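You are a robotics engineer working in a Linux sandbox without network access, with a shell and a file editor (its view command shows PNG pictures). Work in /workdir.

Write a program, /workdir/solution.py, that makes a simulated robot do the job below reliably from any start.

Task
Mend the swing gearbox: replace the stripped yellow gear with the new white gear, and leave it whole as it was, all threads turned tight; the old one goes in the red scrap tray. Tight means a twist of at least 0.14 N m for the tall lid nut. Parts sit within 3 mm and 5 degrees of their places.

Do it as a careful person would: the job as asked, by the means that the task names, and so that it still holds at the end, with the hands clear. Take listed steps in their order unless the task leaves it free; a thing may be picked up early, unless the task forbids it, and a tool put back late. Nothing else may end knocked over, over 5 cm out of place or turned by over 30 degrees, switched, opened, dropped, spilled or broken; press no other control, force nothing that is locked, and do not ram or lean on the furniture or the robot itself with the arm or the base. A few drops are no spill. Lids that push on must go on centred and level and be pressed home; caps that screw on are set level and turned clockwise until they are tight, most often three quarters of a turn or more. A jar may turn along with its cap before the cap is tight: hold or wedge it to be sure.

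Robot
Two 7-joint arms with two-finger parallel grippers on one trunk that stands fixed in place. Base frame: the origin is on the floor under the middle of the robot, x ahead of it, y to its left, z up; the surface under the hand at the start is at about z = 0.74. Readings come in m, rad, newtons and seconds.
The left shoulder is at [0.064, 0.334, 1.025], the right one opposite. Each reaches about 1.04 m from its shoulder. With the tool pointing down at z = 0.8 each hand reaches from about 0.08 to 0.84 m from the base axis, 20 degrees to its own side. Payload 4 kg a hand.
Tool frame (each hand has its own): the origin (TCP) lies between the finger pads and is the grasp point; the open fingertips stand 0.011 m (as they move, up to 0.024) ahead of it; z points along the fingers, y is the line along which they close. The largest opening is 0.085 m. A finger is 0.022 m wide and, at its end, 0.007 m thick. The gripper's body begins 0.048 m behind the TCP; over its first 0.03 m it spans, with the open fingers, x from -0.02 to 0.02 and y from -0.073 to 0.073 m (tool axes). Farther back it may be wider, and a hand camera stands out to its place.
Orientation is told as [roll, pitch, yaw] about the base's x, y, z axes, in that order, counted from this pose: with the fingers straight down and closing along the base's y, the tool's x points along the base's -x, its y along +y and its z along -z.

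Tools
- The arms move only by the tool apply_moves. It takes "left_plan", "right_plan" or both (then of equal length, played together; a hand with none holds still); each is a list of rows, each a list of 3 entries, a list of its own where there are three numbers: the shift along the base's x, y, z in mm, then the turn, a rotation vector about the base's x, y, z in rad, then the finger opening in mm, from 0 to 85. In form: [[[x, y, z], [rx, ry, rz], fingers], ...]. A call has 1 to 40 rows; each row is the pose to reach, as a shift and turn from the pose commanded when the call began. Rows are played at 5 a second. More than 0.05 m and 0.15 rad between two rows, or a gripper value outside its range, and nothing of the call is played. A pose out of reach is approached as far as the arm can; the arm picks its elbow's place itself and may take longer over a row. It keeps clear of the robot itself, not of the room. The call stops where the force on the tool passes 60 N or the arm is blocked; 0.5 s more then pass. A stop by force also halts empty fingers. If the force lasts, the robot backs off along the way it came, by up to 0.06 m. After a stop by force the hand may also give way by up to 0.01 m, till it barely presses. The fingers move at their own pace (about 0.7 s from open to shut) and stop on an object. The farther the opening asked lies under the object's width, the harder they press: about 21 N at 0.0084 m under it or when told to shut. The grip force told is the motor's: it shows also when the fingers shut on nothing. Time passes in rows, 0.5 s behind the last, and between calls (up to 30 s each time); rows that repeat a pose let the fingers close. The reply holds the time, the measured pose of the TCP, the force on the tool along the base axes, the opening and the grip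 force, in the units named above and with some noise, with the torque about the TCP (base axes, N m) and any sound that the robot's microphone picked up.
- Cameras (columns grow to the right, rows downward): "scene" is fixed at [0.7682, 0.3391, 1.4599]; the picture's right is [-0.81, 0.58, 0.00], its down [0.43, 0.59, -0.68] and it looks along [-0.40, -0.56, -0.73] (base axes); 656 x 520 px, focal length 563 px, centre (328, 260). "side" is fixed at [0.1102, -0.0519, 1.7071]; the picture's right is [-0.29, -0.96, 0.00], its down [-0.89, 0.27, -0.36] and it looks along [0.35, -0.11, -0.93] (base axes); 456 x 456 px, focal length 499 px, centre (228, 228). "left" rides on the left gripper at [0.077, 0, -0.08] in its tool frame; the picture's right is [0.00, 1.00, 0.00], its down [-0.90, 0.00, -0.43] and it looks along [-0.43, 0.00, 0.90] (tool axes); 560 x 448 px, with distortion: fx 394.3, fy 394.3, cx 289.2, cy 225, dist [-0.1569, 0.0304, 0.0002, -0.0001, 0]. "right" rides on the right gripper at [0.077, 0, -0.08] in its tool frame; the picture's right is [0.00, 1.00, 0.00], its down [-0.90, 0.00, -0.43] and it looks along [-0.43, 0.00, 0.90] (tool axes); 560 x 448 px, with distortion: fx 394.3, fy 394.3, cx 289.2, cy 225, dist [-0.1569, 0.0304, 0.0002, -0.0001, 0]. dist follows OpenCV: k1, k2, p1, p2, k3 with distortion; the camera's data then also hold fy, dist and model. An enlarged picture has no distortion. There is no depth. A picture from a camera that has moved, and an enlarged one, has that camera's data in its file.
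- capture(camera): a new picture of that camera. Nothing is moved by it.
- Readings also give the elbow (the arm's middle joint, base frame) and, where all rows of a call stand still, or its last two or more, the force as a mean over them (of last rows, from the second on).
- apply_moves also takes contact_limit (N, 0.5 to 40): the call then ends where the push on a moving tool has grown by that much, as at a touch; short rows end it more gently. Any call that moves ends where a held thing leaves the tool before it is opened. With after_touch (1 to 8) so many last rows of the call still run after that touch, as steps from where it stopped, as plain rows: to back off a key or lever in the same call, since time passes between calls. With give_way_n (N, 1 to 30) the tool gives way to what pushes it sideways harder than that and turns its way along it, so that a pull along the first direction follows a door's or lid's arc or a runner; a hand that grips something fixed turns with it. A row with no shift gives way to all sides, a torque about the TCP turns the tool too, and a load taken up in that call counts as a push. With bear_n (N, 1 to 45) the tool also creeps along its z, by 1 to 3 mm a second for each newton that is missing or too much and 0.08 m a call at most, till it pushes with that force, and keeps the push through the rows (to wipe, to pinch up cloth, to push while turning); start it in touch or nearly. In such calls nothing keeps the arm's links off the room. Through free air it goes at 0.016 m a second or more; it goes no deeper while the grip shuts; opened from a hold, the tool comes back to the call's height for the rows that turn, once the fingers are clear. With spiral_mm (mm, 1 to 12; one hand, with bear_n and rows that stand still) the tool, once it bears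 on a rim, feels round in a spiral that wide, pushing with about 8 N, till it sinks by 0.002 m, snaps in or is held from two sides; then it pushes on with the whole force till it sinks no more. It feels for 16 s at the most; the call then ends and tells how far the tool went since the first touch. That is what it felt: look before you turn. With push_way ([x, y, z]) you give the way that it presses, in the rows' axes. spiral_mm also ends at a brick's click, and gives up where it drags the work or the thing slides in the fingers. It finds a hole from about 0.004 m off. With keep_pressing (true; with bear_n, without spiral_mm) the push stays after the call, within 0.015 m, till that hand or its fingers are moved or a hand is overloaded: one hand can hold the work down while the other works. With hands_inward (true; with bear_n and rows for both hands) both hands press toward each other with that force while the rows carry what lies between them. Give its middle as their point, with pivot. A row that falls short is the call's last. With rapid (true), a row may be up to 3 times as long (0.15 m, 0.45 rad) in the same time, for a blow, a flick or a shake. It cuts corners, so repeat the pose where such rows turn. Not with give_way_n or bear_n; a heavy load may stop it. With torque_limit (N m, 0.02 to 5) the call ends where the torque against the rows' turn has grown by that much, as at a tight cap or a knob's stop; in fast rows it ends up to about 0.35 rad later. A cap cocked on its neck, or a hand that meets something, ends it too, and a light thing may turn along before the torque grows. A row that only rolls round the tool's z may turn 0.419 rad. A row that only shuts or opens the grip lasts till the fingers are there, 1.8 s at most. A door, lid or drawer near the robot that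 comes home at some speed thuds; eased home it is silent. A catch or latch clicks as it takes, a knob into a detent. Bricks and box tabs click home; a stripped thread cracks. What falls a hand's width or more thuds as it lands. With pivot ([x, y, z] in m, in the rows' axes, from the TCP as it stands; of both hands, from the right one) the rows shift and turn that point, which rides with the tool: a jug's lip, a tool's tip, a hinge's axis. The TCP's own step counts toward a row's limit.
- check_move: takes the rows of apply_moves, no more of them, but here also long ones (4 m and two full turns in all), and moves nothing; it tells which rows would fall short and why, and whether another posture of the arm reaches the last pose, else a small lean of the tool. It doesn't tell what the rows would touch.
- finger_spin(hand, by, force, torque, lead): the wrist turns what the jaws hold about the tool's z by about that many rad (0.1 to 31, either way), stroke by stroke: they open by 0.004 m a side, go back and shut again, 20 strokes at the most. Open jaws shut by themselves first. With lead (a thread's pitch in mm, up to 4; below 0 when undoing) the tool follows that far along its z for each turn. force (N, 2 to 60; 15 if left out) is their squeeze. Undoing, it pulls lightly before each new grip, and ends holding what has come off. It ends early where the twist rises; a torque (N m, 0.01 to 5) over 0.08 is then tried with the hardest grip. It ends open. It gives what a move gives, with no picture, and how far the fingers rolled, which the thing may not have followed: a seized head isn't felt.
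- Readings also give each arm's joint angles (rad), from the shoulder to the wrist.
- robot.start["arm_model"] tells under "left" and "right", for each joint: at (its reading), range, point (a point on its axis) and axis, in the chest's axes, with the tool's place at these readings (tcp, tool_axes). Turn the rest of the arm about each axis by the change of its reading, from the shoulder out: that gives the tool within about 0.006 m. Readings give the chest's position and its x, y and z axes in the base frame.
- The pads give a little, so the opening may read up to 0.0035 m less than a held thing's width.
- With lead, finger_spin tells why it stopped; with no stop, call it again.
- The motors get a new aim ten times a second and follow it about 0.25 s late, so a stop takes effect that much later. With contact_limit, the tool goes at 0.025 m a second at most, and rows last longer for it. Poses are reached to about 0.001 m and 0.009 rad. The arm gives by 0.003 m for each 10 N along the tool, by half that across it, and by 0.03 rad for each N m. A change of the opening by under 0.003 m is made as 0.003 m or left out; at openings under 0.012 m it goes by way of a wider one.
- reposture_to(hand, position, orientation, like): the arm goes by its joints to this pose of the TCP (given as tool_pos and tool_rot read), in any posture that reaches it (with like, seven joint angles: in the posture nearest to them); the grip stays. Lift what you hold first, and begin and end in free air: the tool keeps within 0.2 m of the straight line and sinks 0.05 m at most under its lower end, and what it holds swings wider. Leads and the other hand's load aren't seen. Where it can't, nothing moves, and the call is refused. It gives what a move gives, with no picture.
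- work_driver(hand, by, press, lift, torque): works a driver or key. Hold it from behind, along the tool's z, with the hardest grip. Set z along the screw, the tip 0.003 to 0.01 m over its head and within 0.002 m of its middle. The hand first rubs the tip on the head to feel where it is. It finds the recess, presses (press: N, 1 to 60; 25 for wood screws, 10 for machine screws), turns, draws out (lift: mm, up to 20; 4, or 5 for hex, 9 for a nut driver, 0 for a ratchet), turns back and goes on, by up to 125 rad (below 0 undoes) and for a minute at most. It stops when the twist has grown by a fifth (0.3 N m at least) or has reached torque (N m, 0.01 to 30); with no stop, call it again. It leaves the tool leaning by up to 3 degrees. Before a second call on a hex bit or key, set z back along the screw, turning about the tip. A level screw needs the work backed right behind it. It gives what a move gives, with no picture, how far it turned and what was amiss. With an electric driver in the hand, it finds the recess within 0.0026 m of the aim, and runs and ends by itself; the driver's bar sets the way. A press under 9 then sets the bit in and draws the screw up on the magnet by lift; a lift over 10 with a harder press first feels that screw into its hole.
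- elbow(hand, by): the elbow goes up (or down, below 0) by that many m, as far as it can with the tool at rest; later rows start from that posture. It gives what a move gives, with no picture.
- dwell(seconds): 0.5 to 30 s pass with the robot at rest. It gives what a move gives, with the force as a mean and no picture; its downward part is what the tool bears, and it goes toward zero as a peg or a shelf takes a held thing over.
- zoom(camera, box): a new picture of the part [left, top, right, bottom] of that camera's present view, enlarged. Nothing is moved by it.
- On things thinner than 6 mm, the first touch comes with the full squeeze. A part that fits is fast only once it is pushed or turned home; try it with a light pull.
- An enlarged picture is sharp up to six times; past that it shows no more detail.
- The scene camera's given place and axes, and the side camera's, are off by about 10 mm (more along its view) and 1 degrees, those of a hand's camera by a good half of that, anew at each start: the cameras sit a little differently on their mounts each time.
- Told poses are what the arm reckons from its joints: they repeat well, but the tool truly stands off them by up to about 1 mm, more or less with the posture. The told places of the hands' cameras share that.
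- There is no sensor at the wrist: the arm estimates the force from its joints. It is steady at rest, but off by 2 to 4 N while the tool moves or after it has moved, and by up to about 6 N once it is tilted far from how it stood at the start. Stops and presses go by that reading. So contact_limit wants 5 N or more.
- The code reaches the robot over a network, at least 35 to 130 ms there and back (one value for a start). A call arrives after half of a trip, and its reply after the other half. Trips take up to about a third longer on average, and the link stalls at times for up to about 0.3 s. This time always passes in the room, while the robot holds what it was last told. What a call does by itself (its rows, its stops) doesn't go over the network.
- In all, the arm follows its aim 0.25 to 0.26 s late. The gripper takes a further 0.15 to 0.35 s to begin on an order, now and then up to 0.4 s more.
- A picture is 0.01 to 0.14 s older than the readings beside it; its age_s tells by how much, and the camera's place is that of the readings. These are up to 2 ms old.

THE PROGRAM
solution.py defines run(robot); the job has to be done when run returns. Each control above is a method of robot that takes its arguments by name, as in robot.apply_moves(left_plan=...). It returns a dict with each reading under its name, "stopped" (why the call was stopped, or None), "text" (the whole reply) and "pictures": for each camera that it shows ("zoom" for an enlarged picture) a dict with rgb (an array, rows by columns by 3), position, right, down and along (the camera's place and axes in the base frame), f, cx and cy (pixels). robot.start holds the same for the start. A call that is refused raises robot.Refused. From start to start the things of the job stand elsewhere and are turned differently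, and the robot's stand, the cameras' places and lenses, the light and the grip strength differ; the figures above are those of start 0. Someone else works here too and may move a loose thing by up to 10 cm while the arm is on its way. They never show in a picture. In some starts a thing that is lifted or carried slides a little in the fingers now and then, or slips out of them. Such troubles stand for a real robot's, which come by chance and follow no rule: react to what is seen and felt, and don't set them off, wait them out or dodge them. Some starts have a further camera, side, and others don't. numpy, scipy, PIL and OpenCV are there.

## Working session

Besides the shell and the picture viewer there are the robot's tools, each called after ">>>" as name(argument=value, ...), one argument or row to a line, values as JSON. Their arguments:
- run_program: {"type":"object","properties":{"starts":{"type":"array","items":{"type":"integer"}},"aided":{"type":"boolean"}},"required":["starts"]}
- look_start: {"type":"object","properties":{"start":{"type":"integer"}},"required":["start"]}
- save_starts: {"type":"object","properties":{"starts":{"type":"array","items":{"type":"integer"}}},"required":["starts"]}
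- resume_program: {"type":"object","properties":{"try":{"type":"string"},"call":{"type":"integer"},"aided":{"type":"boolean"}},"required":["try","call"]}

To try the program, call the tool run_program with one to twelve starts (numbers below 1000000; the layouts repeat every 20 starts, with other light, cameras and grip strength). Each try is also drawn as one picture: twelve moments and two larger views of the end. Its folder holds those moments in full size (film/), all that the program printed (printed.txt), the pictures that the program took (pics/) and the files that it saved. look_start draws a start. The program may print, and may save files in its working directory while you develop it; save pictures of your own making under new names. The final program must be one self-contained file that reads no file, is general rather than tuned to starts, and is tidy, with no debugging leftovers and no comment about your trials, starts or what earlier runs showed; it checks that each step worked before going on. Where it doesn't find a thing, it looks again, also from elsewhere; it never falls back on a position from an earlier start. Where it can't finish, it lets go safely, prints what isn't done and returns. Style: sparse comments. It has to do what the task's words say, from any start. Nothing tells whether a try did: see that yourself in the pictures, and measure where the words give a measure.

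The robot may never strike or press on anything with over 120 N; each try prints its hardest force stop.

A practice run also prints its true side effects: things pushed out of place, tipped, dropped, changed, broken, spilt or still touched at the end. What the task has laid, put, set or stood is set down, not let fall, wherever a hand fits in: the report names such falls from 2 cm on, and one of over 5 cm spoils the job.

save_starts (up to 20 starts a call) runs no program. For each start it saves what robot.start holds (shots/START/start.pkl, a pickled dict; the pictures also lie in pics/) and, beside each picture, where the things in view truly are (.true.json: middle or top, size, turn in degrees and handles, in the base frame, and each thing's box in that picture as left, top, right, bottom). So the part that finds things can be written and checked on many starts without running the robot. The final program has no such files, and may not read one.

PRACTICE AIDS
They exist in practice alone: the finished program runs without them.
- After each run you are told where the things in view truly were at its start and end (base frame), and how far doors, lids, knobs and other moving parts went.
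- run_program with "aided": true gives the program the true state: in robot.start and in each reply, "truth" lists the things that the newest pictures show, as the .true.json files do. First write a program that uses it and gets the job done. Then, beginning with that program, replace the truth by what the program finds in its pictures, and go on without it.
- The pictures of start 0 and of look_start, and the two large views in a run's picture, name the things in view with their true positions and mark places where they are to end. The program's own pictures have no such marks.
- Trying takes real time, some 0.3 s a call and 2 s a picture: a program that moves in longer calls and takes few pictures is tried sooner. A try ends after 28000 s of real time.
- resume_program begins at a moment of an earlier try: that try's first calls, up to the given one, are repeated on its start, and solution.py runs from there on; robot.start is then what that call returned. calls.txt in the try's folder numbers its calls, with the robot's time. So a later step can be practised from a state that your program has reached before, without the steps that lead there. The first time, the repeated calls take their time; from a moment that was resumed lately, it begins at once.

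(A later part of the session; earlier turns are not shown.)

```bash
cd /workdir; ls; ls dev src; wc -l src/*; cat dev/build.sh; cat src/a_core.py
```

```text
__pycache__
dev
pics
runs
shots
solution.py
src
start0
dev:
build.sh
dg.py
drops.py
ds.py
ed.py
fix.pkl
fix2.pkl
found_lid.pkl
found_nut.pkl
found_spring.pkl
lg.sh
mk.sh
mkcases.py
mont.py
show.py
sm.sh
src_035
t1.py
t10.py
t11.py
t12.py
t13.py
t14.py
t15.py
t16.py
t17.py
t18.py
t19.py
t2.py
t20.py
t21.py
t22.py
t3.py
t4.py
t5.py
t6.py
t7.py
t8.py
t9.py
truth.py
vis.py
vw.py
x_drop.py
x_near.py
x_side.py
x_tight.py
xlib.py

src:
a_core.py
b_models.py
c_find.py
d_hand.py
e_job.py
z_dev.py
  349 src/a_core.py
  160 src/b_models.py
  169 src/c_find.py
  207 src/d_hand.py
  524 src/e_job.py
   83 src/z_dev.py
 1492 total
#!/bin/bash
cd /workdir
if [ "$1" = final ]; then cat src/[a-e]_*.py > solution.py; else cat src/[a-e]_*.py src/z_dev.py $1 > solution.py; fi
python3 -m py_compile solution.py && wc -l solution.py
"""Replace the stripped gear of the swing gearbox with the right arm and its hand camera.

Lengths are in mm, poses are 4 x 4 matrices in the base frame.
"""
import heapq
from collections import namedtuple
from functools import lru_cache
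from itertools import product

import cv2
import numpy as np
from scipy.optimize import least_squares
from scipy.spatial.transform import Rotation

PI = np.pi
UP = np.array([0.0, 0.0, 1.0])


class Trouble(Exception):
    """A step did not work and could not be put right."""


# ---------------------------------------------------------------- poses

def pose(place=(0, 0, 0), turn=(0, 0, 0)):
    T = np.eye(4)
    T[:3, :3] = Rotation.from_rotvec(turn).as_matrix()
    T[:3, 3] = place
    return T


def spun(angle):
    return pose(turn=UP * angle)


def raised(T, height):
    return pose(UP * height) @ T


def placed(T, place):
    return pose(np.asarray(place) - T[:3, 3]) @ T


def inverse(T):
    return np.linalg.inv(T)


def mapped(T, points):
    return np.asarray(points, float) @ T[:3, :3].T + T[:3, 3]


def rotvec(T):
    return Rotation.from_matrix(T[:3, :3]).as_rotvec()


def heading(T):
    return np.arctan2(T[1, 0] - T[0, 1], T[0, 0] + T[1, 1])


def lean(T):
    return np.arccos(np.clip(T[2, 2], -1, 1))


def gap(A, B):
    return np.linalg.norm(A[:3, 3] - B[:3, 3])


def swing(A, B):
    return np.linalg.norm(rotvec(inverse(A) @ B))


def wrap(angle, period=2 * PI):
    return (angle + period / 2) % period - period / 2


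def level(angle):
    return np.array([np.cos(angle), np.sin(angle), 0.0])


def unit(vector):
    return vector / np.linalg.norm(vector)


# ---------------------------------------------------------------- shapes

# Styles: 'sharp' shows all edges, 'round' rims and silhouettes, 'line' a flat outline, 'mask' only hides.
Prism = namedtuple('Prism', 'corners z0 z1 style')


def disc(radius, z0, z1, x=0.0, y=0.0, style='round', sides=32):
    angles = np.arange(sides) * 2 * PI / sides
    return Prism(np.c_[np.cos(angles), np.sin(angles)] * radius + [x, y], z0, z1, style)


def ring(radius, z, x=0.0, y=0.0):
    return disc(radius, z, z, x, y, 'line')


def block(x0, x1, y0, y1, z0, z1, style='sharp'):
    return Prism(np.array([[x0, y0], [x1, y0], [x1, y1], [x0, y1]], float), z0, z1, style)


def shifted(prisms, x, y, z):
    return [Prism(p.corners + [x, y], p.z0 + z, p.z1 + z, p.style) for p in prisms]


class Shape:
    """A union of convex prisms along z, sampled along its edges. Things can lie on its first `floors` prisms."""

    def __init__(self, prisms, step=1.0, floors=0):
        self.prisms, self.floors, self.hulls, rows = prisms, prisms[:floors], [], []
        self.corners = np.array([(*corner, z) for p in prisms for corner in p.corners for z in (p.z0, p.z1)])

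        def sample(a, b, faces=np.zeros(6)):
            length = np.linalg.norm(b - a)
            count = max(1, int(length / step + 0.37))
            rows.extend(np.r_[a + (b - a) * (i + 0.5) / count, (b - a) / length, faces] for i in range(count))

        for corners, z0, z1, style in prisms:
            sides = np.roll(corners, -1, axis=0) - corners
            normals = np.c_[sides[:, 1], -sides[:, 0], np.zeros(len(sides))] / np.hypot(*sides.T)[:, None]
            if style != 'line':
                self.hulls.append((np.vstack([normals, UP, -UP]), np.r_[(normals[:, :2] * corners).sum(1), z1, -z0]))
            for i, corner in enumerate(corners if style != 'mask' else []):
                for z in {z0, z1}:
                    sample(np.r_[corner, z], np.r_[corner + sides[i], z])
                if style != 'line':
                    sample(np.r_[corner, z0], np.r_[corner, z1], np.r_[normals[i - 1], normals[i]] * (style == 'round'))
        self.points, self.tangents, self.before, self.after = np.split(np.reshape(rows, (-1, 12)), 4, axis=1)

    def hides(self, points, eye):
        hidden = np.zeros(len(points), bool)
        for normals, offsets in self.hulls:
            outside = points @ normals.T - offsets + 0.15
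            rate = (eye - points) @ normals.T + 1e-9
            crossing = -outside / rate
            hidden |= np.where(rate < 0, crossing, 0).max(1).clip(0) < np.where(rate > 0, crossing, 1).min(1).clip(None, 1)
        return hidden

    def distance(self, points):
        return min((points @ normals.T - offsets).max(1).min(initial=np.inf) for normals, offsets in self.hulls)

    def seen_from(self, eye):
        sight = eye - self.points
        index = np.flatnonzero((sight * self.before).sum(1) * (sight * self.after).sum(1) <= 0)
        return index[~self.hides(self.points[index], eye)]


def tip_reach(opening):
    """How far the fingertips stand ahead of the TCP."""
    return np.interp(opening, [0, 20, 40, 62, 85], [24.3, 23.5, 21.5, 17.5, 11.0])


def paired(boxes, style):
    return [block(-x, x, *sorted((side * y0, side * y1)), z0, z1, style)
            for x, y0, y1, z0, z1 in boxes for side in (-1, 1)]


def finger_mask(opening):
    half, tip = opening / 2, -tip_reach(opening)
    return Shape(paired([(12, half - 0.3, half + 9, tip - 1, tip + 42), (15, half + 5, half + 16, tip + 6, tip + 42),
                         (21, half - 4, half + 45, tip + 36, 70)], 'mask'))


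@lru_cache(None)
def gripper(opening):
    """The room that the gripper takes on its way in along its axis, and as it closes."""
    half, tip = opening / 2, -tip_reach(opening - 10)
    fingers = paired([(11, half, half + 7.5, tip, 50), (14, half + 5, half + 15, tip + 16, 50),
                      (20, half, min(half + 42, 73), tip + 38, 78)], 'sharp')
    body = [disc(42, 72, 330, sides=8), block(-100, -30, -17, 17, 72, 115), block(-80, -30, -48, 48, 118, 160),
            block(30, 58, -24, 24, 80, 130)]
    return Shape(fingers + body, 5)


# ---------------------------------------------------------------- pictures

def told_camera(picture):
    u, _, vt = np.linalg.svd(np.array([picture['right'], picture['down'], picture['along']]).T)
    T = pose(np.array(picture['position']) * 1000)
    T[:3, :3] = u @ vt
    return T


class View:
    """A picture of the hand camera. `fix` is the error of the camera's mount, `screens` what hides the scene."""

    def __init__(self, picture, fix, screens=()):
        self.rgb = np.asarray(picture['rgb'], np.float32)
        self.smooth = cv2.GaussianBlur(self.rgb, (0, 0), 0.8)
        self.focal, self.centre = picture['f'], np.array([picture['cx'], picture['cy']])
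        self.lens = np.array(picture.get('dist', np.zeros(5)), float)
        self.told, self.fix, self.screens = told_camera(picture), fix, list(screens)

    @property
    def camera(self):
        return self.told @ self.fix

    @property
    def eye(self):
        return self.camera[:3, 3]

    def pixels(self, local):
        x, y = (local[..., :2] / local[..., 2:].clip(1)).clip(-1.5, 1.5).T
        k1, k2, p1, p2, k3 = self.lens
        r2 = x * x + y * y
        gain = 1 + r2 * (k1 + r2 * (k2 + r2 * k3))
        return self.centre + self.focal * np.array([x * gain + 2 * p1 * x * y + p2 * (r2 + 2 * x * x),
                                                    y * gain + p1 * (r2 + 2 * y * y) + 2 * p2 * x * y]).T

    def project(self, points):
        return self.pixels(mapped(inverse(self.camera), points))

    def inside(self, uv):
        return ((uv > 4) & (uv < np.array(self.rgb.shape[1::-1]) - 5)).all(-1)

    def clear(self, points, others=()):
        free = self.inside(self.project(points))
        for shape, T in self.screens + list(others):
            index, back = np.flatnonzero(free), inverse(T)
            free[index] = ~shape.hides(mapped(back, points[index]), mapped(back, self.eye))
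        return free

    def scale(self, point):
        return self.focal / np.linalg.norm(point - self.eye)

    def onto(self, points, z):
        """Where the lines of sight through these points meet the level z."""
        return self.eye + (points - self.eye) * (z - self.eye[2]) / (points[..., 2:] - self.eye[2])

    def read(self, uv, image=None):
        uv = uv.astype(np.float32)
        return cv2.remap(self.smooth if image is None else image, uv[..., 0], uv[..., 1], cv2.INTER_CUBIC,
                         borderMode=cv2.BORDER_REPLICATE)

    def plan(self, centre, cells, cell):
        """The picture redrawn on a level grid round `centre`, the grid, and where it is in view."""
        steps = np.arange(-cells, cells + 1) * cell
        grid = centre + np.dstack([*np.meshgrid(steps, steps), np.zeros((len(steps),) * 2)])
        uv = self.project(grid)
        image = cv2.GaussianBlur(self.rgb, (0, 0), max(0.6, 0.5 * cell * self.scale(centre)))
        return self.read(uv, image), grid, self.inside(uv)

    def edges(self, shape, T, others=()):
        """Visible edge points in the shape's frame, with their pixels and normals in the picture."""
        index = shape.seen_from(mapped(inverse(T), self.eye))
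        index = index[self.clear(mapped(T, shape.points[index]), others)]
        points = shape.points[index]
        uv = self.project(mapped(T, points))
        along = self.project(mapped(T, points + 0.1 * shape.tangents[index])) - uv
        return points, uv, along[:, ::-1] * [1, -1] / (np.hypot(*along.T)[:, None] + 1e-9)

    def nearest_edges(self, uv, normals, reach):
        """Offsets along the normals to the likeliest edges, and their contrast."""
        steps = np.arange(-reach - 1, reach + 1.01, 0.5)
        lines = uv[:, None] + steps[:, None] * normals[:, None]
        along = normals[:, None, ::-1] * [1.2, -1.2]
        profile = (self.read(lines - along) + self.read(lines) + self.read(lines + along)) / 3
        slope = np.linalg.norm(profile[:, 2:] - profile[:, :-2], axis=2)
        low, mid, high, steps = slope[:, :-2], slope[:, 1:-1], slope[:, 2:], steps[2:-2]
        peaks = (mid >= low) & (mid > high)
        best = np.arange(len(uv)), np.argmax(peaks * np.sqrt(mid) * np.exp(-1.4 * (steps / reach) ** 2), axis=1)
        curve = np.minimum(low[best] - 2 * mid[best] + high[best], -1e-6)
        return steps[best[1]] + 0.25 * np.clip((low[best] - high[best]) / curve, -1, 1), mid[best] * peaks[best]


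def directions(image, floor=3.0):
    """Edge direction at doubled angle, near unit length wherever there is a distinct edge."""
    gx, gy = (np.atleast_3d(cv2.Sobel(image, cv2.CV_32F, *order, scale=1 / 8)) for order in ((1, 0), (0, 1)))
    xx, yy, xy = (gx * gx).sum(2), (gy * gy).sum(2), (gx * gy).sum(2)
    return np.dstack([xx - yy, 2 * xy]) / (xx + yy + floor ** 2 + 3 * np.median(xx + yy))[..., None]


def doubled(normals):
    angle = 2 * np.arctan2(normals[:, 1], normals[:, 0])
    return np.c_[np.cos(angle), np.sin(angle)].astype(np.float32)


def scan(shape, poses, views, reach, cell, trace=directions, rises=(0,)):
    """Slide each pose sideways by up to `reach`, at any of the `rises`, to where its edges match best; best poses first."""
    centre = np.mean([mapped(T, shape.points.mean(0)) for T in poses], axis=0)
    slide, plans, found = int(reach / cell), [], []
    for view in views:
        outlines = []
        for T in poses:
            index = shape.seen_from(mapped(inverse(T), view.eye))
            points = view.onto(mapped(T, shape.points[index]), centre[2])
            along = view.onto(mapped(T, shape.points[index] + 0.1 * shape.tangents[index]), centre[2]) - points
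            outlines.append((np.rint((points - centre)[:, :2] / cell).astype(int), -doubled(along)))
        half = max(np.abs(cells).max() for cells, _ in outlines)
        drifts = np.rint((view.onto(centre + np.outer(rises, UP), centre[2]) - centre)[:, :2] / cell).astype(int)
        image, _, seen = view.plan(centre, half + slide + np.abs(drifts).max(), cell)
        field = cv2.GaussianBlur(trace(image) * seen[..., None], (0, 0), 0.8)
        plans.append((field, outlines, half, drifts + np.abs(drifts).max()))
    for i, T in enumerate(poses):
        scores = np.zeros((len(rises), 2 * slide + 1, 2 * slide + 1), np.float32)
        for field, outlines, half, corners in plans:
            cells, weights = outlines[i]
            template = np.zeros((2 * half + 1, 2 * half + 1, 2), np.float32)
            np.add.at(template, tuple(cells.T[::-1] + half), weights / len(cells))
            match = cv2.matchTemplate(field, template, cv2.TM_CCORR)
            scores += [match[y:y + 2 * slide + 1, x:x + 2 * slide + 1] for x, y in corners]
        layer, row, column = np.unravel_index(scores.argmax(), scores.shape)
        found.append((scores.max(), pose([(column - slide) * cell, (row - slide) * cell, rises[layer]]) @ T))
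    return [T for _, T in sorted(found, key=lambda hit: -hit[0])]


Match = namedtuple('Match', 'pose score')
NO_MATCH = Match(None, 0.0)


def fit(shape, start, views, slack, reaches=(2, 1.2, 0.8, 0.5, 0.4), others=(), axes=np.eye(4), mount_slack=None):
    """Refine a pose on the edges in the views; the score is the share of edges that were found.

    `slack` tells how far the pose may stray along and about `axes` (in the shape's frame). With
    `mount_slack` the views' common mount error is refined too.
    """
    spread = np.r_[slack, () if mount_slack is None else mount_slack]
    x, first_fix, tiny = np.zeros(len(spread)), views[0].fix, 1e-4
    nudges = [pose(step[:3], step[3:]) for step in np.eye(6) * tiny]
    T, back = start, inverse(axes)
    for reach in np.repeat(reaches, 2):
        system, pull, found, total = np.diag(spread ** -2.0), -x / spread ** 2, 0.0, 0
        for view in views:
            points, uv, normals = view.edges(shape, T, others)
            if len(points) < 8:
                continue
            scale = view.scale(mapped(T, points.mean(0)))
            span = max(2.0, reach * scale)
            offsets, contrast = view.nearest_edges(uv, normals, span)
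            distinct = np.clip((contrast - 3) / 6, 0, 1)
            weights = distinct / (1 + (offsets / (0.35 * span)) ** 2) ** 2
            chain = inverse(view.camera) @ T
            chains = [chain @ axes @ N @ back for N in nudges] + [inverse(N) @ chain for N in nudges[:len(x) - 6]]
            J = np.array([((view.pixels(mapped(C, points)) - uv) * normals).sum(1) for C in chains]) / tiny
            weighted = J * weights * 40 / len(points) / (0.15 * span) ** 2
            system += weighted @ J.T
            pull += weighted @ offsets
            found += (distinct * (np.abs(offsets) < 0.4 * span)).sum()
            total += len(points)
        x += np.linalg.solve(system, pull)
        T = start @ axes @ pose(x[:3], x[3:6]) @ back
        for view in views if len(x) > 6 else ():
            view.fix = first_fix @ pose(x[6:9], x[9:])
    return Match(T, found / max(total, 0.1 * len(shape.points), 1))


def best(matches):
    return max(matches, key=lambda match: match.score, default=NO_MATCH)
```

```bash
cd /workdir; cat src/b_models.py src/d_hand.py
```

```text
# ---------------------------------------------------------------- the things of the job
# A part's origin is the middle of its underside, the gearbox's is the foot of its shaft's axis.

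TABLE = 740.0
TOOTH = 2 * PI / 22
PITCH, THREAD = 0.8, 3.5
LEAD = PITCH / (2 * PI)
STUDS = (42.0, -56.0)
SHAFT_TOP, STUD_TOP, BOARD_TOP, PEG_TOP = 110.8, 73.5, 12.0, 20.0
PEG_PLACES = ((62, 42), (62, -42), (-62, 34), (-62, -34), (62, 0))

FLANK = np.array([[14.88, -1.5], [17.15, -0.65], [17.15, 0.65], [14.88, 1.5]])
TEETH = np.vstack([FLANK @ spun(k * TOOTH)[:2, :2].T for k in range(22)])
GEAR = Shape([disc(15, 0, 8, style='mask'), disc(7.5, 8, 20), ring(3.19, 20), Prism(TEETH, 8, 8, 'line')], 1.5, floors=1)
KNOB = Shape([disc(5.5, 0, 13.5), disc(9.75, 13.5, 24.8), ring(3.1, 0)])
NUT = Shape([disc(5.47, 0.6, 28.5), disc(10, 28.5, 39, style='mask'), disc(9, 39, 40.3, style='mask'), ring(9.2, 40.5)])
SPRING = Shape([disc(6.12, 3.3, 13.3), ring(4.22, 13.5)])
LID = Shape([block(-22.9, 22.9, -44, 29.8, 0, 30), disc(9, 30, 36.9), ring(3.65, 36.9), block(-20.3, 20.3, -41.3, 27.3, 0, 0, 'line')]
            + [prism for y in STUDS for prism in (disc(7.1, 0, 3, 0, y, sides=16), ring(3, 3, 0, y))], 2, floors=1)
GEAR_ON_EDGE = Shape([*GEAR.prisms, Prism(TEETH, 0, 0, 'line'), ring(3.19, 0)], 1.5)
FALLEN_GEAR = Shape([*GEAR.prisms[:3], ring(3.19, 0), Prism(TEETH, 0, 0, 'line')], 1.5)
FALLEN_NUT = Shape([disc(5.47, 0.6, 28.5), disc(9.7, 28.5, 39.7), ring(2.5, 0.6)])
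FALLEN_SPRING = Shape([disc(5.3, 0, 13.5, style='mask')]
                      + [ring(5.4, 6.75 + 2.75 * coil + side) for coil in range(-2, 3) for side in (-0.65, 0.65)][1:-1])

BASE, HOUSING = block(-36, 133.9, -71.9, 78, 0, 7.9), block(-23, 23, -44, 30, 44, 49, 'mask')
MOTOR = [block(*sides, 'mask') for sides in (
    (-15, 15, -31, 17, 8, 44), (72, 101, -15, 53, 8, 36), (22, 51, 7, 31, 45, 71), (124, 138, 15, 23, 53, 63),
    (50, 124, -8, 46, 30, 86), (56, 118, -19, 57, 42, 74), (56, 118, -13, 51, 28, 88), (56, 118, -1, 39, 20, 98))]
RIM = [block(*sides, 48, 58.3, 'mask')
       for sides in ((-23, -20.4, -44, 30), (20.4, 23, -44, 30), (-23, 23, -44, -41.4), (-23, 23, 27.4, 30))]
EARS = [block(-6, 6, 30, 48.4, 50, 58), block(-6, 6, -63, -44, 50, 58)]
GEARBOX = Shape([BASE, HOUSING, *MOTOR, *RIM, *EARS, disc(3.05, 58, SHAFT_TOP),
                 block(-23, 23, -44, 30, 58.4, 58.4, 'line'), block(-20.3, 20.3, -41.3, 27.3, 58.4, 58.4, 'line'),
                 disc(7, 52, 70, 0, -27.3, 'mask'), block(-20, 20, 14, 27, 48, 58, 'mask')]
                + [disc(2.47, 58, STUD_TOP, 0, y, sides=16) for y in STUDS], 2, floors=2)
WHOLE_GEARBOX = Shape([BASE, *MOTOR, block(-23, 23, -44, 30, 44, 58, 'mask'), block(-7, 7, -63, 49, 50, 61, 'mask')]
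                      + shifted(LID.prisms[:2], 0, 0, 58) + shifted(KNOB.prisms, 0, 0, 99)
                      + [prism for y in STUDS for prism in shifted(NUT.prisms, 0, y, 62)], 2.5)
PEGS = Shape([disc(2.0 if x > 0 else 2.26, BOARD_TOP, PEG_TOP, x, y, sides=16) for x, y in PEG_PLACES])
BOARD = Shape([block(-94.9, 94.9, -64.9, 64.9, 1.1, BOARD_TOP)] + PEGS.prisms, 4, floors=1)
TRAY = Shape([block(-65, 65, -50, 50, 0, 4, 'mask'), block(-65, 65, -50, 50, 28, 28, 'line'), block(-62, 62, -47, 47, 28, 28, 'line')]
             + [block(*side, 0, 28, 'mask')
                for side in ((-65, -62, -50, 50), (62, 65, -50, 50), (-65, 65, -50, -47), (-65, 65, 47, 50))], 3, floors=1)

# The table, and room that the hand keeps out of (wall, window sill, leaflet, what lies far to the left).
ROOM = Shape([block(*sides, 'mask') for sides in (
    (-900, 900, -900, 900, -100, 0), (-900, 900, -900, -340, 0, 900), (-900, 105, -900, -295, 260, 310),
    (200, 900, -900, 900, 0, 60), (230, 900, -900, 900, 0, 130), (265, 900, -900, 900, 0, 300), (-900, 900, 400, 900, 0, 60))],
    floors=1)


def blue(rgb):
    return rgb[..., 2] - rgb[..., 0]


def white(rgb):
    return 2 * rgb.min(-1) - rgb.max(-1)


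def yellow(rgb):
    return rgb[..., 1] - rgb[..., 2]


def red(rgb):
    return 255 * (rgb[..., 0] - rgb[..., 1]) / (rgb[..., 0] + 10)


class Thing:
    def __init__(self, name, shape):
        self.name, self.shape = name, shape
        self.support, self.local = None, None

    @property
    def pose(self):
        return self.support.pose @ self.local if self.support else self.local

    def is_at(self, T):
        self.local = inverse(self.support.pose) @ T if self.support else T

    def lay(self, support, T):
        self.support = support
        self.is_at(T)


# Where a part can be gripped: across this point, this wide, along any of these directions.
Pinch = namedtuple('Pinch', 'point width ways')
ALL_ROUND = [level(k * PI / 12) for k in range(24)]
ACROSS, ALONG, ENDWISE = ALL_ROUND[::12], ALL_ROUND[6::12], [UP, -UP]

# Where a part goes: on what, how, over a post of which height, and with which heading of the hand.
Place = namedtuple('Place', 'support local post yaw')


class Part(Thing):
    """A part that gets handled.

    It is carried by its first pinch, with the TCP at `hold`. `rests` are the tilts, with the heights of its
    middle, at which it may come to lie, `steady` is the tilt from which it settles back, and `period` the
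    turn after which it looks the same (None if it is round).
    """

    def __init__(self, name, shapes, tint, size, hold, play, pinches, rests, steady, period=None, hollow=0, paint=None):
        super().__init__(name, shapes[0])
        self.shapes, self.tint, self.size, self.period, self.hollow = shapes, tint, size, period, hollow
        self.hold, self.pinches, self.width = np.array(hold, float), pinches, pinches[0].width
        self.opening = self.width + play
        self.corners = np.vstack([shape.corners for shape in shapes])
        self.height = self.corners[:, 2].max()
        self.paint = paint or tint
        self.centre = np.r_[self.hold[:2], self.height / 2]
        self.rests, self.steady = [(0.0, self.height / 2), *rests], steady
        self.spin_slack = 0.05 if period else 1e-4
        self.seat = self.parking = self.place = None
        self.misses = []

    def outline(self, T):
        return self.shapes[min(int(lean(T)), len(self.shapes) - 1)]

    def coloured(self, rgb):
        return self.paint(rgb) > 0.11 * rgb.sum(-1)

    def trace(self, image):
        """The directions of the edges in a picture, weakened away from the part's colour."""
        near = cv2.dilate(self.coloured(image).astype(np.float32), np.ones((5, 5)))
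        return directions(image) * (0.2 + 0.8 * near[..., None])

    def spins(self, step):
        return np.arange(0, self.period - 0.01, step) if self.period else [0.0]

    @property
    def middle(self):
        return mapped(self.pose, self.centre)


def knob():
    pinches = [Pinch((0, 0, 16.5), 19.7, ALL_ROUND), Pinch((0, 0, 12.4), 24.8, ENDWISE)]
    return Part('knob', [KNOB], blue, 16, (0, 0, 35), 14, pinches, [(PI / 2, 9.7), (PI, 12.4)], 0.16)


def nut():
    pinches = [Pinch((0, 0, 34), 19.8, ALL_ROUND), Pinch((0, 0, 20), 11, ALL_ROUND), Pinch((0, 0, 20), 40, ENDWISE)]
    return Part('lid nut', [NUT, FALLEN_NUT], yellow, 16, (0, 0, 54), 11, pinches, [(1.42, 8.3), (PI, 20)], 0.1)


def lid():
    pinches = [Pinch((0, -7, 17), 45.9, ACROSS), Pinch((0, -7, 18), 73.8, ALONG)]
    return Part('lid', [LID], white, 40, (0, -7, 34), 12, pinches, [(PI, 18.4), (PI / 2, 23), (0.75, 35)], 0.3, 2 * PI, 27)


def spring():
    pinches = [Pinch((0, 0, 6.7), 14, ALL_ROUND), Pinch((0, 0, 6.7), 13.5, ENDWISE)]
    return Part('spring', [SPRING, FALLEN_SPRING], blue, 9, (0, 0, 25), 11, pinches, [(PI / 2, 7)], 0.4, paint=white)


def gear(name, tint):
    pinches = [Pinch((0, 0, 14), 14.8, ALL_ROUND), Pinch((0, 0, 4), 33.5, ALL_ROUND)]
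    return Part(name, [GEAR, GEAR_ON_EDGE, FALLEN_GEAR], tint, 16, (0, 0, 33), 5, pinches, [(0.62, 17), (2.2, 11), (PI, 10)], 0.5, TOOTH)


# ---------------------------------------------------------------- the arm

CAMERA, SIGHT = np.array([-77.0, 0.0, 80.0]), np.array([0.43, 0.0, -0.903])
SHOULDER = np.array([64.0, -334.0, 1025.0])
UPPER_ARM, FOREARM, WRIST = 421.0, 314.0, 310.0
LOWEST_YAW = 0.45
INWARD_POSTURE = [1.2, 0.25, 0.8, 1.7, 0.15, 1.45, -2.0]


class Dropped(Exception):
    """The part has left the fingers."""


def viewpoint(point, yaw, tilt, distance, roll=0.0):
    """The pose of the hand from which its camera looks straight at a point."""
    T = spun(yaw) @ pose(turn=[0, tilt, 0]) @ pose(turn=[roll, 0, 0])
    return placed(T, point - mapped(T, CAMERA + SIGHT * distance))


def wrist_yaw(T):
    """The heading as an angle within the wrist's range."""
    return (heading(T) - LOWEST_YAW) % (2 * PI) + LOWEST_YAW


def strain(T):
    """How near a pose brings the elbow or the wrist to a limit; beyond 1 it is out of reach."""
    arm = mapped(T, UP * WRIST) - SHOULDER
    span, way = np.linalg.norm(arm), unit(arm)
    bend = np.arccos(np.clip((span ** 2 + FOREARM ** 2 - UPPER_ARM ** 2) / (2 * span * FOREARM), -1, 1))
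    forearm = way * np.cos(bend) + unit(way * way[2] - UP) * np.sin(bend)
    return max(abs(span - 485) / 239, np.arccos(np.clip(-forearm @ T[:3, 2], -1, 1)) / 2.0, abs(wrist_yaw(T) - 3.6) / 2.85)


class Hand:
    """The right gripper. Its frame is the tool's, turned so that z points up when the fingers point down."""

    def __init__(self, robot):
        self.robot, self.fix, self.mounts, self.sounds = robot, np.eye(4), [], set()
        self.opening, self.held, self.grasp = 85.0, None, None
        self.note(robot.start)
        self.aim = self.pose

    def note(self, reply):
        turn = Rotation.from_euler('xyz', reply['right_tool_rot']).as_rotvec()
        self.pose = pose(np.array(reply['right_tool_pos']) * 1000, turn)
        self.width = reply['right_grip_width'] * 1000
        self.wrist = reply['right_joint angles'][6]
        self.elbow = np.array(reply['right_elbow']) * 1000
        self.stopped = reply['stopped'] or ('out of reach' if 'out of reach' in reply['text'] else '')
        self.sounds |= {sound for sound in ('snap', 'crack') if sound in reply['text']}

    def elbow_strays(self):
        """Tells whether the elbow has drifted outward. It swings out by itself as the hand turns anticlockwise."""
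        inward = unit(np.cross(UP, mapped(self.pose, UP * WRIST) - SHOULDER))
        return (self.elbow - SHOULDER) @ inward < 45 * (1.3 - wrist_yaw(self.pose))

    def overhang(self, T):
        """How far the gripper and what it holds reach below the TCP."""
        points = gripper(round(self.opening)).corners
        if self.held:
            points = np.vstack([points, mapped(self.held.local, self.held.corners)])
        return -(points @ T[2, :3]).min()

    def path(self, targets, step):
        poses, A, middle = [], self.aim, self.wrist + 3.3
        yaw = middle + wrap(heading(A) - middle)
        for B in targets:
            a = np.r_[A[:3, 3], yaw, rotvec(spun(-yaw) @ A)]
            yaw = yaw + wrap(heading(B) - yaw) if abs(wrap(heading(B) - yaw)) < 0.1 else wrist_yaw(B)
            b = np.r_[B[:3, 3], yaw, rotvec(spun(-yaw) @ B)]
            count = int(max(gap(A, B) / step, (abs(b[3] - a[3]) + np.linalg.norm((b - a)[4:])) / 0.148)) + 1
            poses += [pose(x[:3], UP * x[3]) @ pose(turn=x[4:]) for x in np.linspace(a, b, count + 1)[1:]]
            A = B
        return poses

    def rows(self, poses):
        rows, turn = [], np.zeros(3)
        for T in poses:
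            short = rotvec(T @ inverse(self.aim))
            long = short * (1 - 2 * PI / (np.linalg.norm(short) + 1e-12))
            turn = min(short, long, key=lambda way: np.linalg.norm(way - turn))
            rows.append([(T - self.aim)[:3, 3].tolist(), turn.tolist(), float(self.opening)])
        return rows

    def reaches(self, *targets):
        rows = self.rows(self.path(targets, 45))
        rows = rows[::-1][::len(rows) // 40 + 1][::-1]
        return 'every row is in reach' in self.robot.check_move(right_plan=rows)['text']

    def move(self, *targets, step=40, rest=0, **options):
        """Go through the targets in rows of `step` mm; tells whether nothing stopped the hand."""
        poses = self.path(targets, step)
        poses += poses[-1:] * rest
        for first in range(0, len(poses), 40):
            start, played = self.aim, poses[first:first + 40]
            self.note(self.robot.apply_moves(right_plan=self.rows(played), **options))
            self.aim = self.pose if self.stopped or 'bear_n' in options else played[-1]
            if 'as was asked' in self.stopped and 'contact_limit' in options:
                way = (played[-1] - start)[:3, 3]
                share = (self.pose - start)[:3, 3] @ way / (way @ way + 1e-9)
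                self.aim = placed(min(played, key=lambda T: gap(T, self.pose)), start[:3, 3] + share * way)
            if self.held and (self.width < self.grasp.width - 5 or 'left the tool' in self.stopped):
                raise Dropped()
            if self.stopped:
                return False
        return True

    def fingers(self, opening):
        self.opening = opening
        self.move(self.aim, rest=1)

    def press(self, force, **options):
        self.move(self.aim, rest=2, bear_n=force, **options)

    def twist(self, angle, torque):
        """Turn on clockwise what is between the fingers; tells whether it took that torque."""
        self.note(self.robot.finger_spin(hand='right', by=angle, force=35, torque=torque, lead=PITCH))
        self.aim, self.opening = self.pose, self.width
        return 'torque' in self.stopped

    def reposture(self, T):
        orientation = Rotation.from_matrix(T[:3, :3]).as_euler('xyz').tolist()
        try:
            self.note(self.robot.reposture_to(hand='right', position=(T[:3, 3] / 1000).tolist(), orientation=orientation,
                                              like=INWARD_POSTURE))
            self.aim = self.pose
        except self.robot.Refused:
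            print('The arm keeps its posture.')

    def view(self, reply):
        picture = next(iter(reply['pictures'].values()))
        if 'zoom' not in reply['pictures']:
            told = told_camera(picture)
            self.mounts.append(inverse(self.pose) @ told)
            self.pose = told @ inverse(np.mean(self.mounts, axis=0))
        return View(picture, self.fix, [(finger_mask(self.width), self.pose)])

    def look(self):
        wide = self.view(self.robot.capture(camera='right'))
        lag = inverse(self.aim) @ self.pose
        self.aim = self.aim @ pose(0.5 * lag[:3, 3], 0.3 * rotvec(lag))
        return wide

    def zoom(self, wide, points, margin):
        """An enlarged picture of these points, which the picture just taken shows."""
        uv, size = wide.project(np.array(points)), np.array(wide.rgb.shape[1::-1])
        half = size * np.clip(((np.ptp(uv, axis=0) / 2 + margin * wide.scale(points[0])) / size).max(), 0.1, 0.45)
        centre = np.clip((uv.min(0) + uv.max(0)) / 2, half, size - half)
        return self.view(self.robot.zoom(camera='right', box=np.r_[centre - half, centre + half].astype(int).tolist()))

    def inspect(self, points, margin):
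        wide = self.look()
        return [wide, self.zoom(wide, points, margin)]


def park_left_arm(robot):
    shift = np.array([280.0, 500.0, 1130.0]) - np.array(robot.start['left_tool_pos']) * 1000
    steps = np.linspace(0, shift, int(np.linalg.norm(shift) / 45) + 2)[1:]
    robot.apply_moves(left_plan=[[step.tolist(), [0, 0, 0], 85] for step in steps])


# ---------------------------------------------------------------- grasps

# The hand's pose in the part's frame, the width between the pads, their opening, and whether it is the carrying grasp.
Grasp = namedtuple('Grasp', 'local width opening proper')
PITCHES = np.arange(-0.75, 1.11, 0.05)
VERTICALS = np.c_[-np.sin(PITCHES), 0 * PITCHES, np.cos(PITCHES)]


def stance(part, grasp):
    """How to set down a part so held that it ends most nearly upright: a cost, the hand's pitch and its height."""
    held = inverse(grasp.local)
    lows = (mapped(held, part.corners) @ VERTICALS.T).min(0)
    grounded = (gripper(round(grasp.opening)).corners @ VERTICALS.T).min(0) < lows + 0.5
    tilts = np.arccos(np.clip(VERTICALS @ held[:3, 2], -1, 1))
    costs = np.min([rest + 0.5 * np.abs(tilts - rest) + 4 * (np.abs(tilts - rest) > (0.45 if rest else part.steady))
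                    for rest, _ in part.rests], axis=0)
    costs += 20 * grounded + 0.1 * np.abs(PITCHES)
    choice = costs.argmin()
    return costs[choice], PITCHES[choice], -lows[choice]


def proper_grasps(part, opening):
    return [Grasp(pose(part.hold) @ spun(np.arctan2(-way[0], way[1])), part.width, opening, True)
            for way in part.pinches[0].ways]


def side_grasps(part):
    """Grasps of a loose part at any pitch, with the pads more or less far over it, and their costs."""
    T = part.pose
    floor = mapped(T, part.corners)[:, 2].min()
    for rank, pinch in enumerate(part.pinches):
        for across in pinch.ways @ T[:3, :3].T:
            if abs(across[2]) > 0.55:
                continue
            frame = pose(mapped(T, pinch.point))
            ahead = unit(np.cross(across, UP))
            frame[:3, :3] = np.c_[ahead, across, np.cross(ahead, across)]
            for pitch, aside, depth in product(PITCHES[::3], (0, -5, 5), (10, 7, 5, 3.5)):
                hand = frame @ pose(turn=(0, pitch, 0)) @ pose((aside, 0, tip_reach(pinch.width) - depth))
                grasp = Grasp(inverse(T) @ hand, pinch.width, min(pinch.width + 14, 85), False)
                if strain(hand) < 1 and mapped(hand, gripper(round(grasp.opening)).corners)[:, 2].min() > floor + 0.5:
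                    cost = 4 * stance(part, grasp)[0] + 0.5 * rank + 2 * abs(across[2]) + 0.03 * abs(aside) + 5 / depth
                    yield cost, grasp
                    yield cost + 1, grasp._replace(opening=pinch.width + 6)
```

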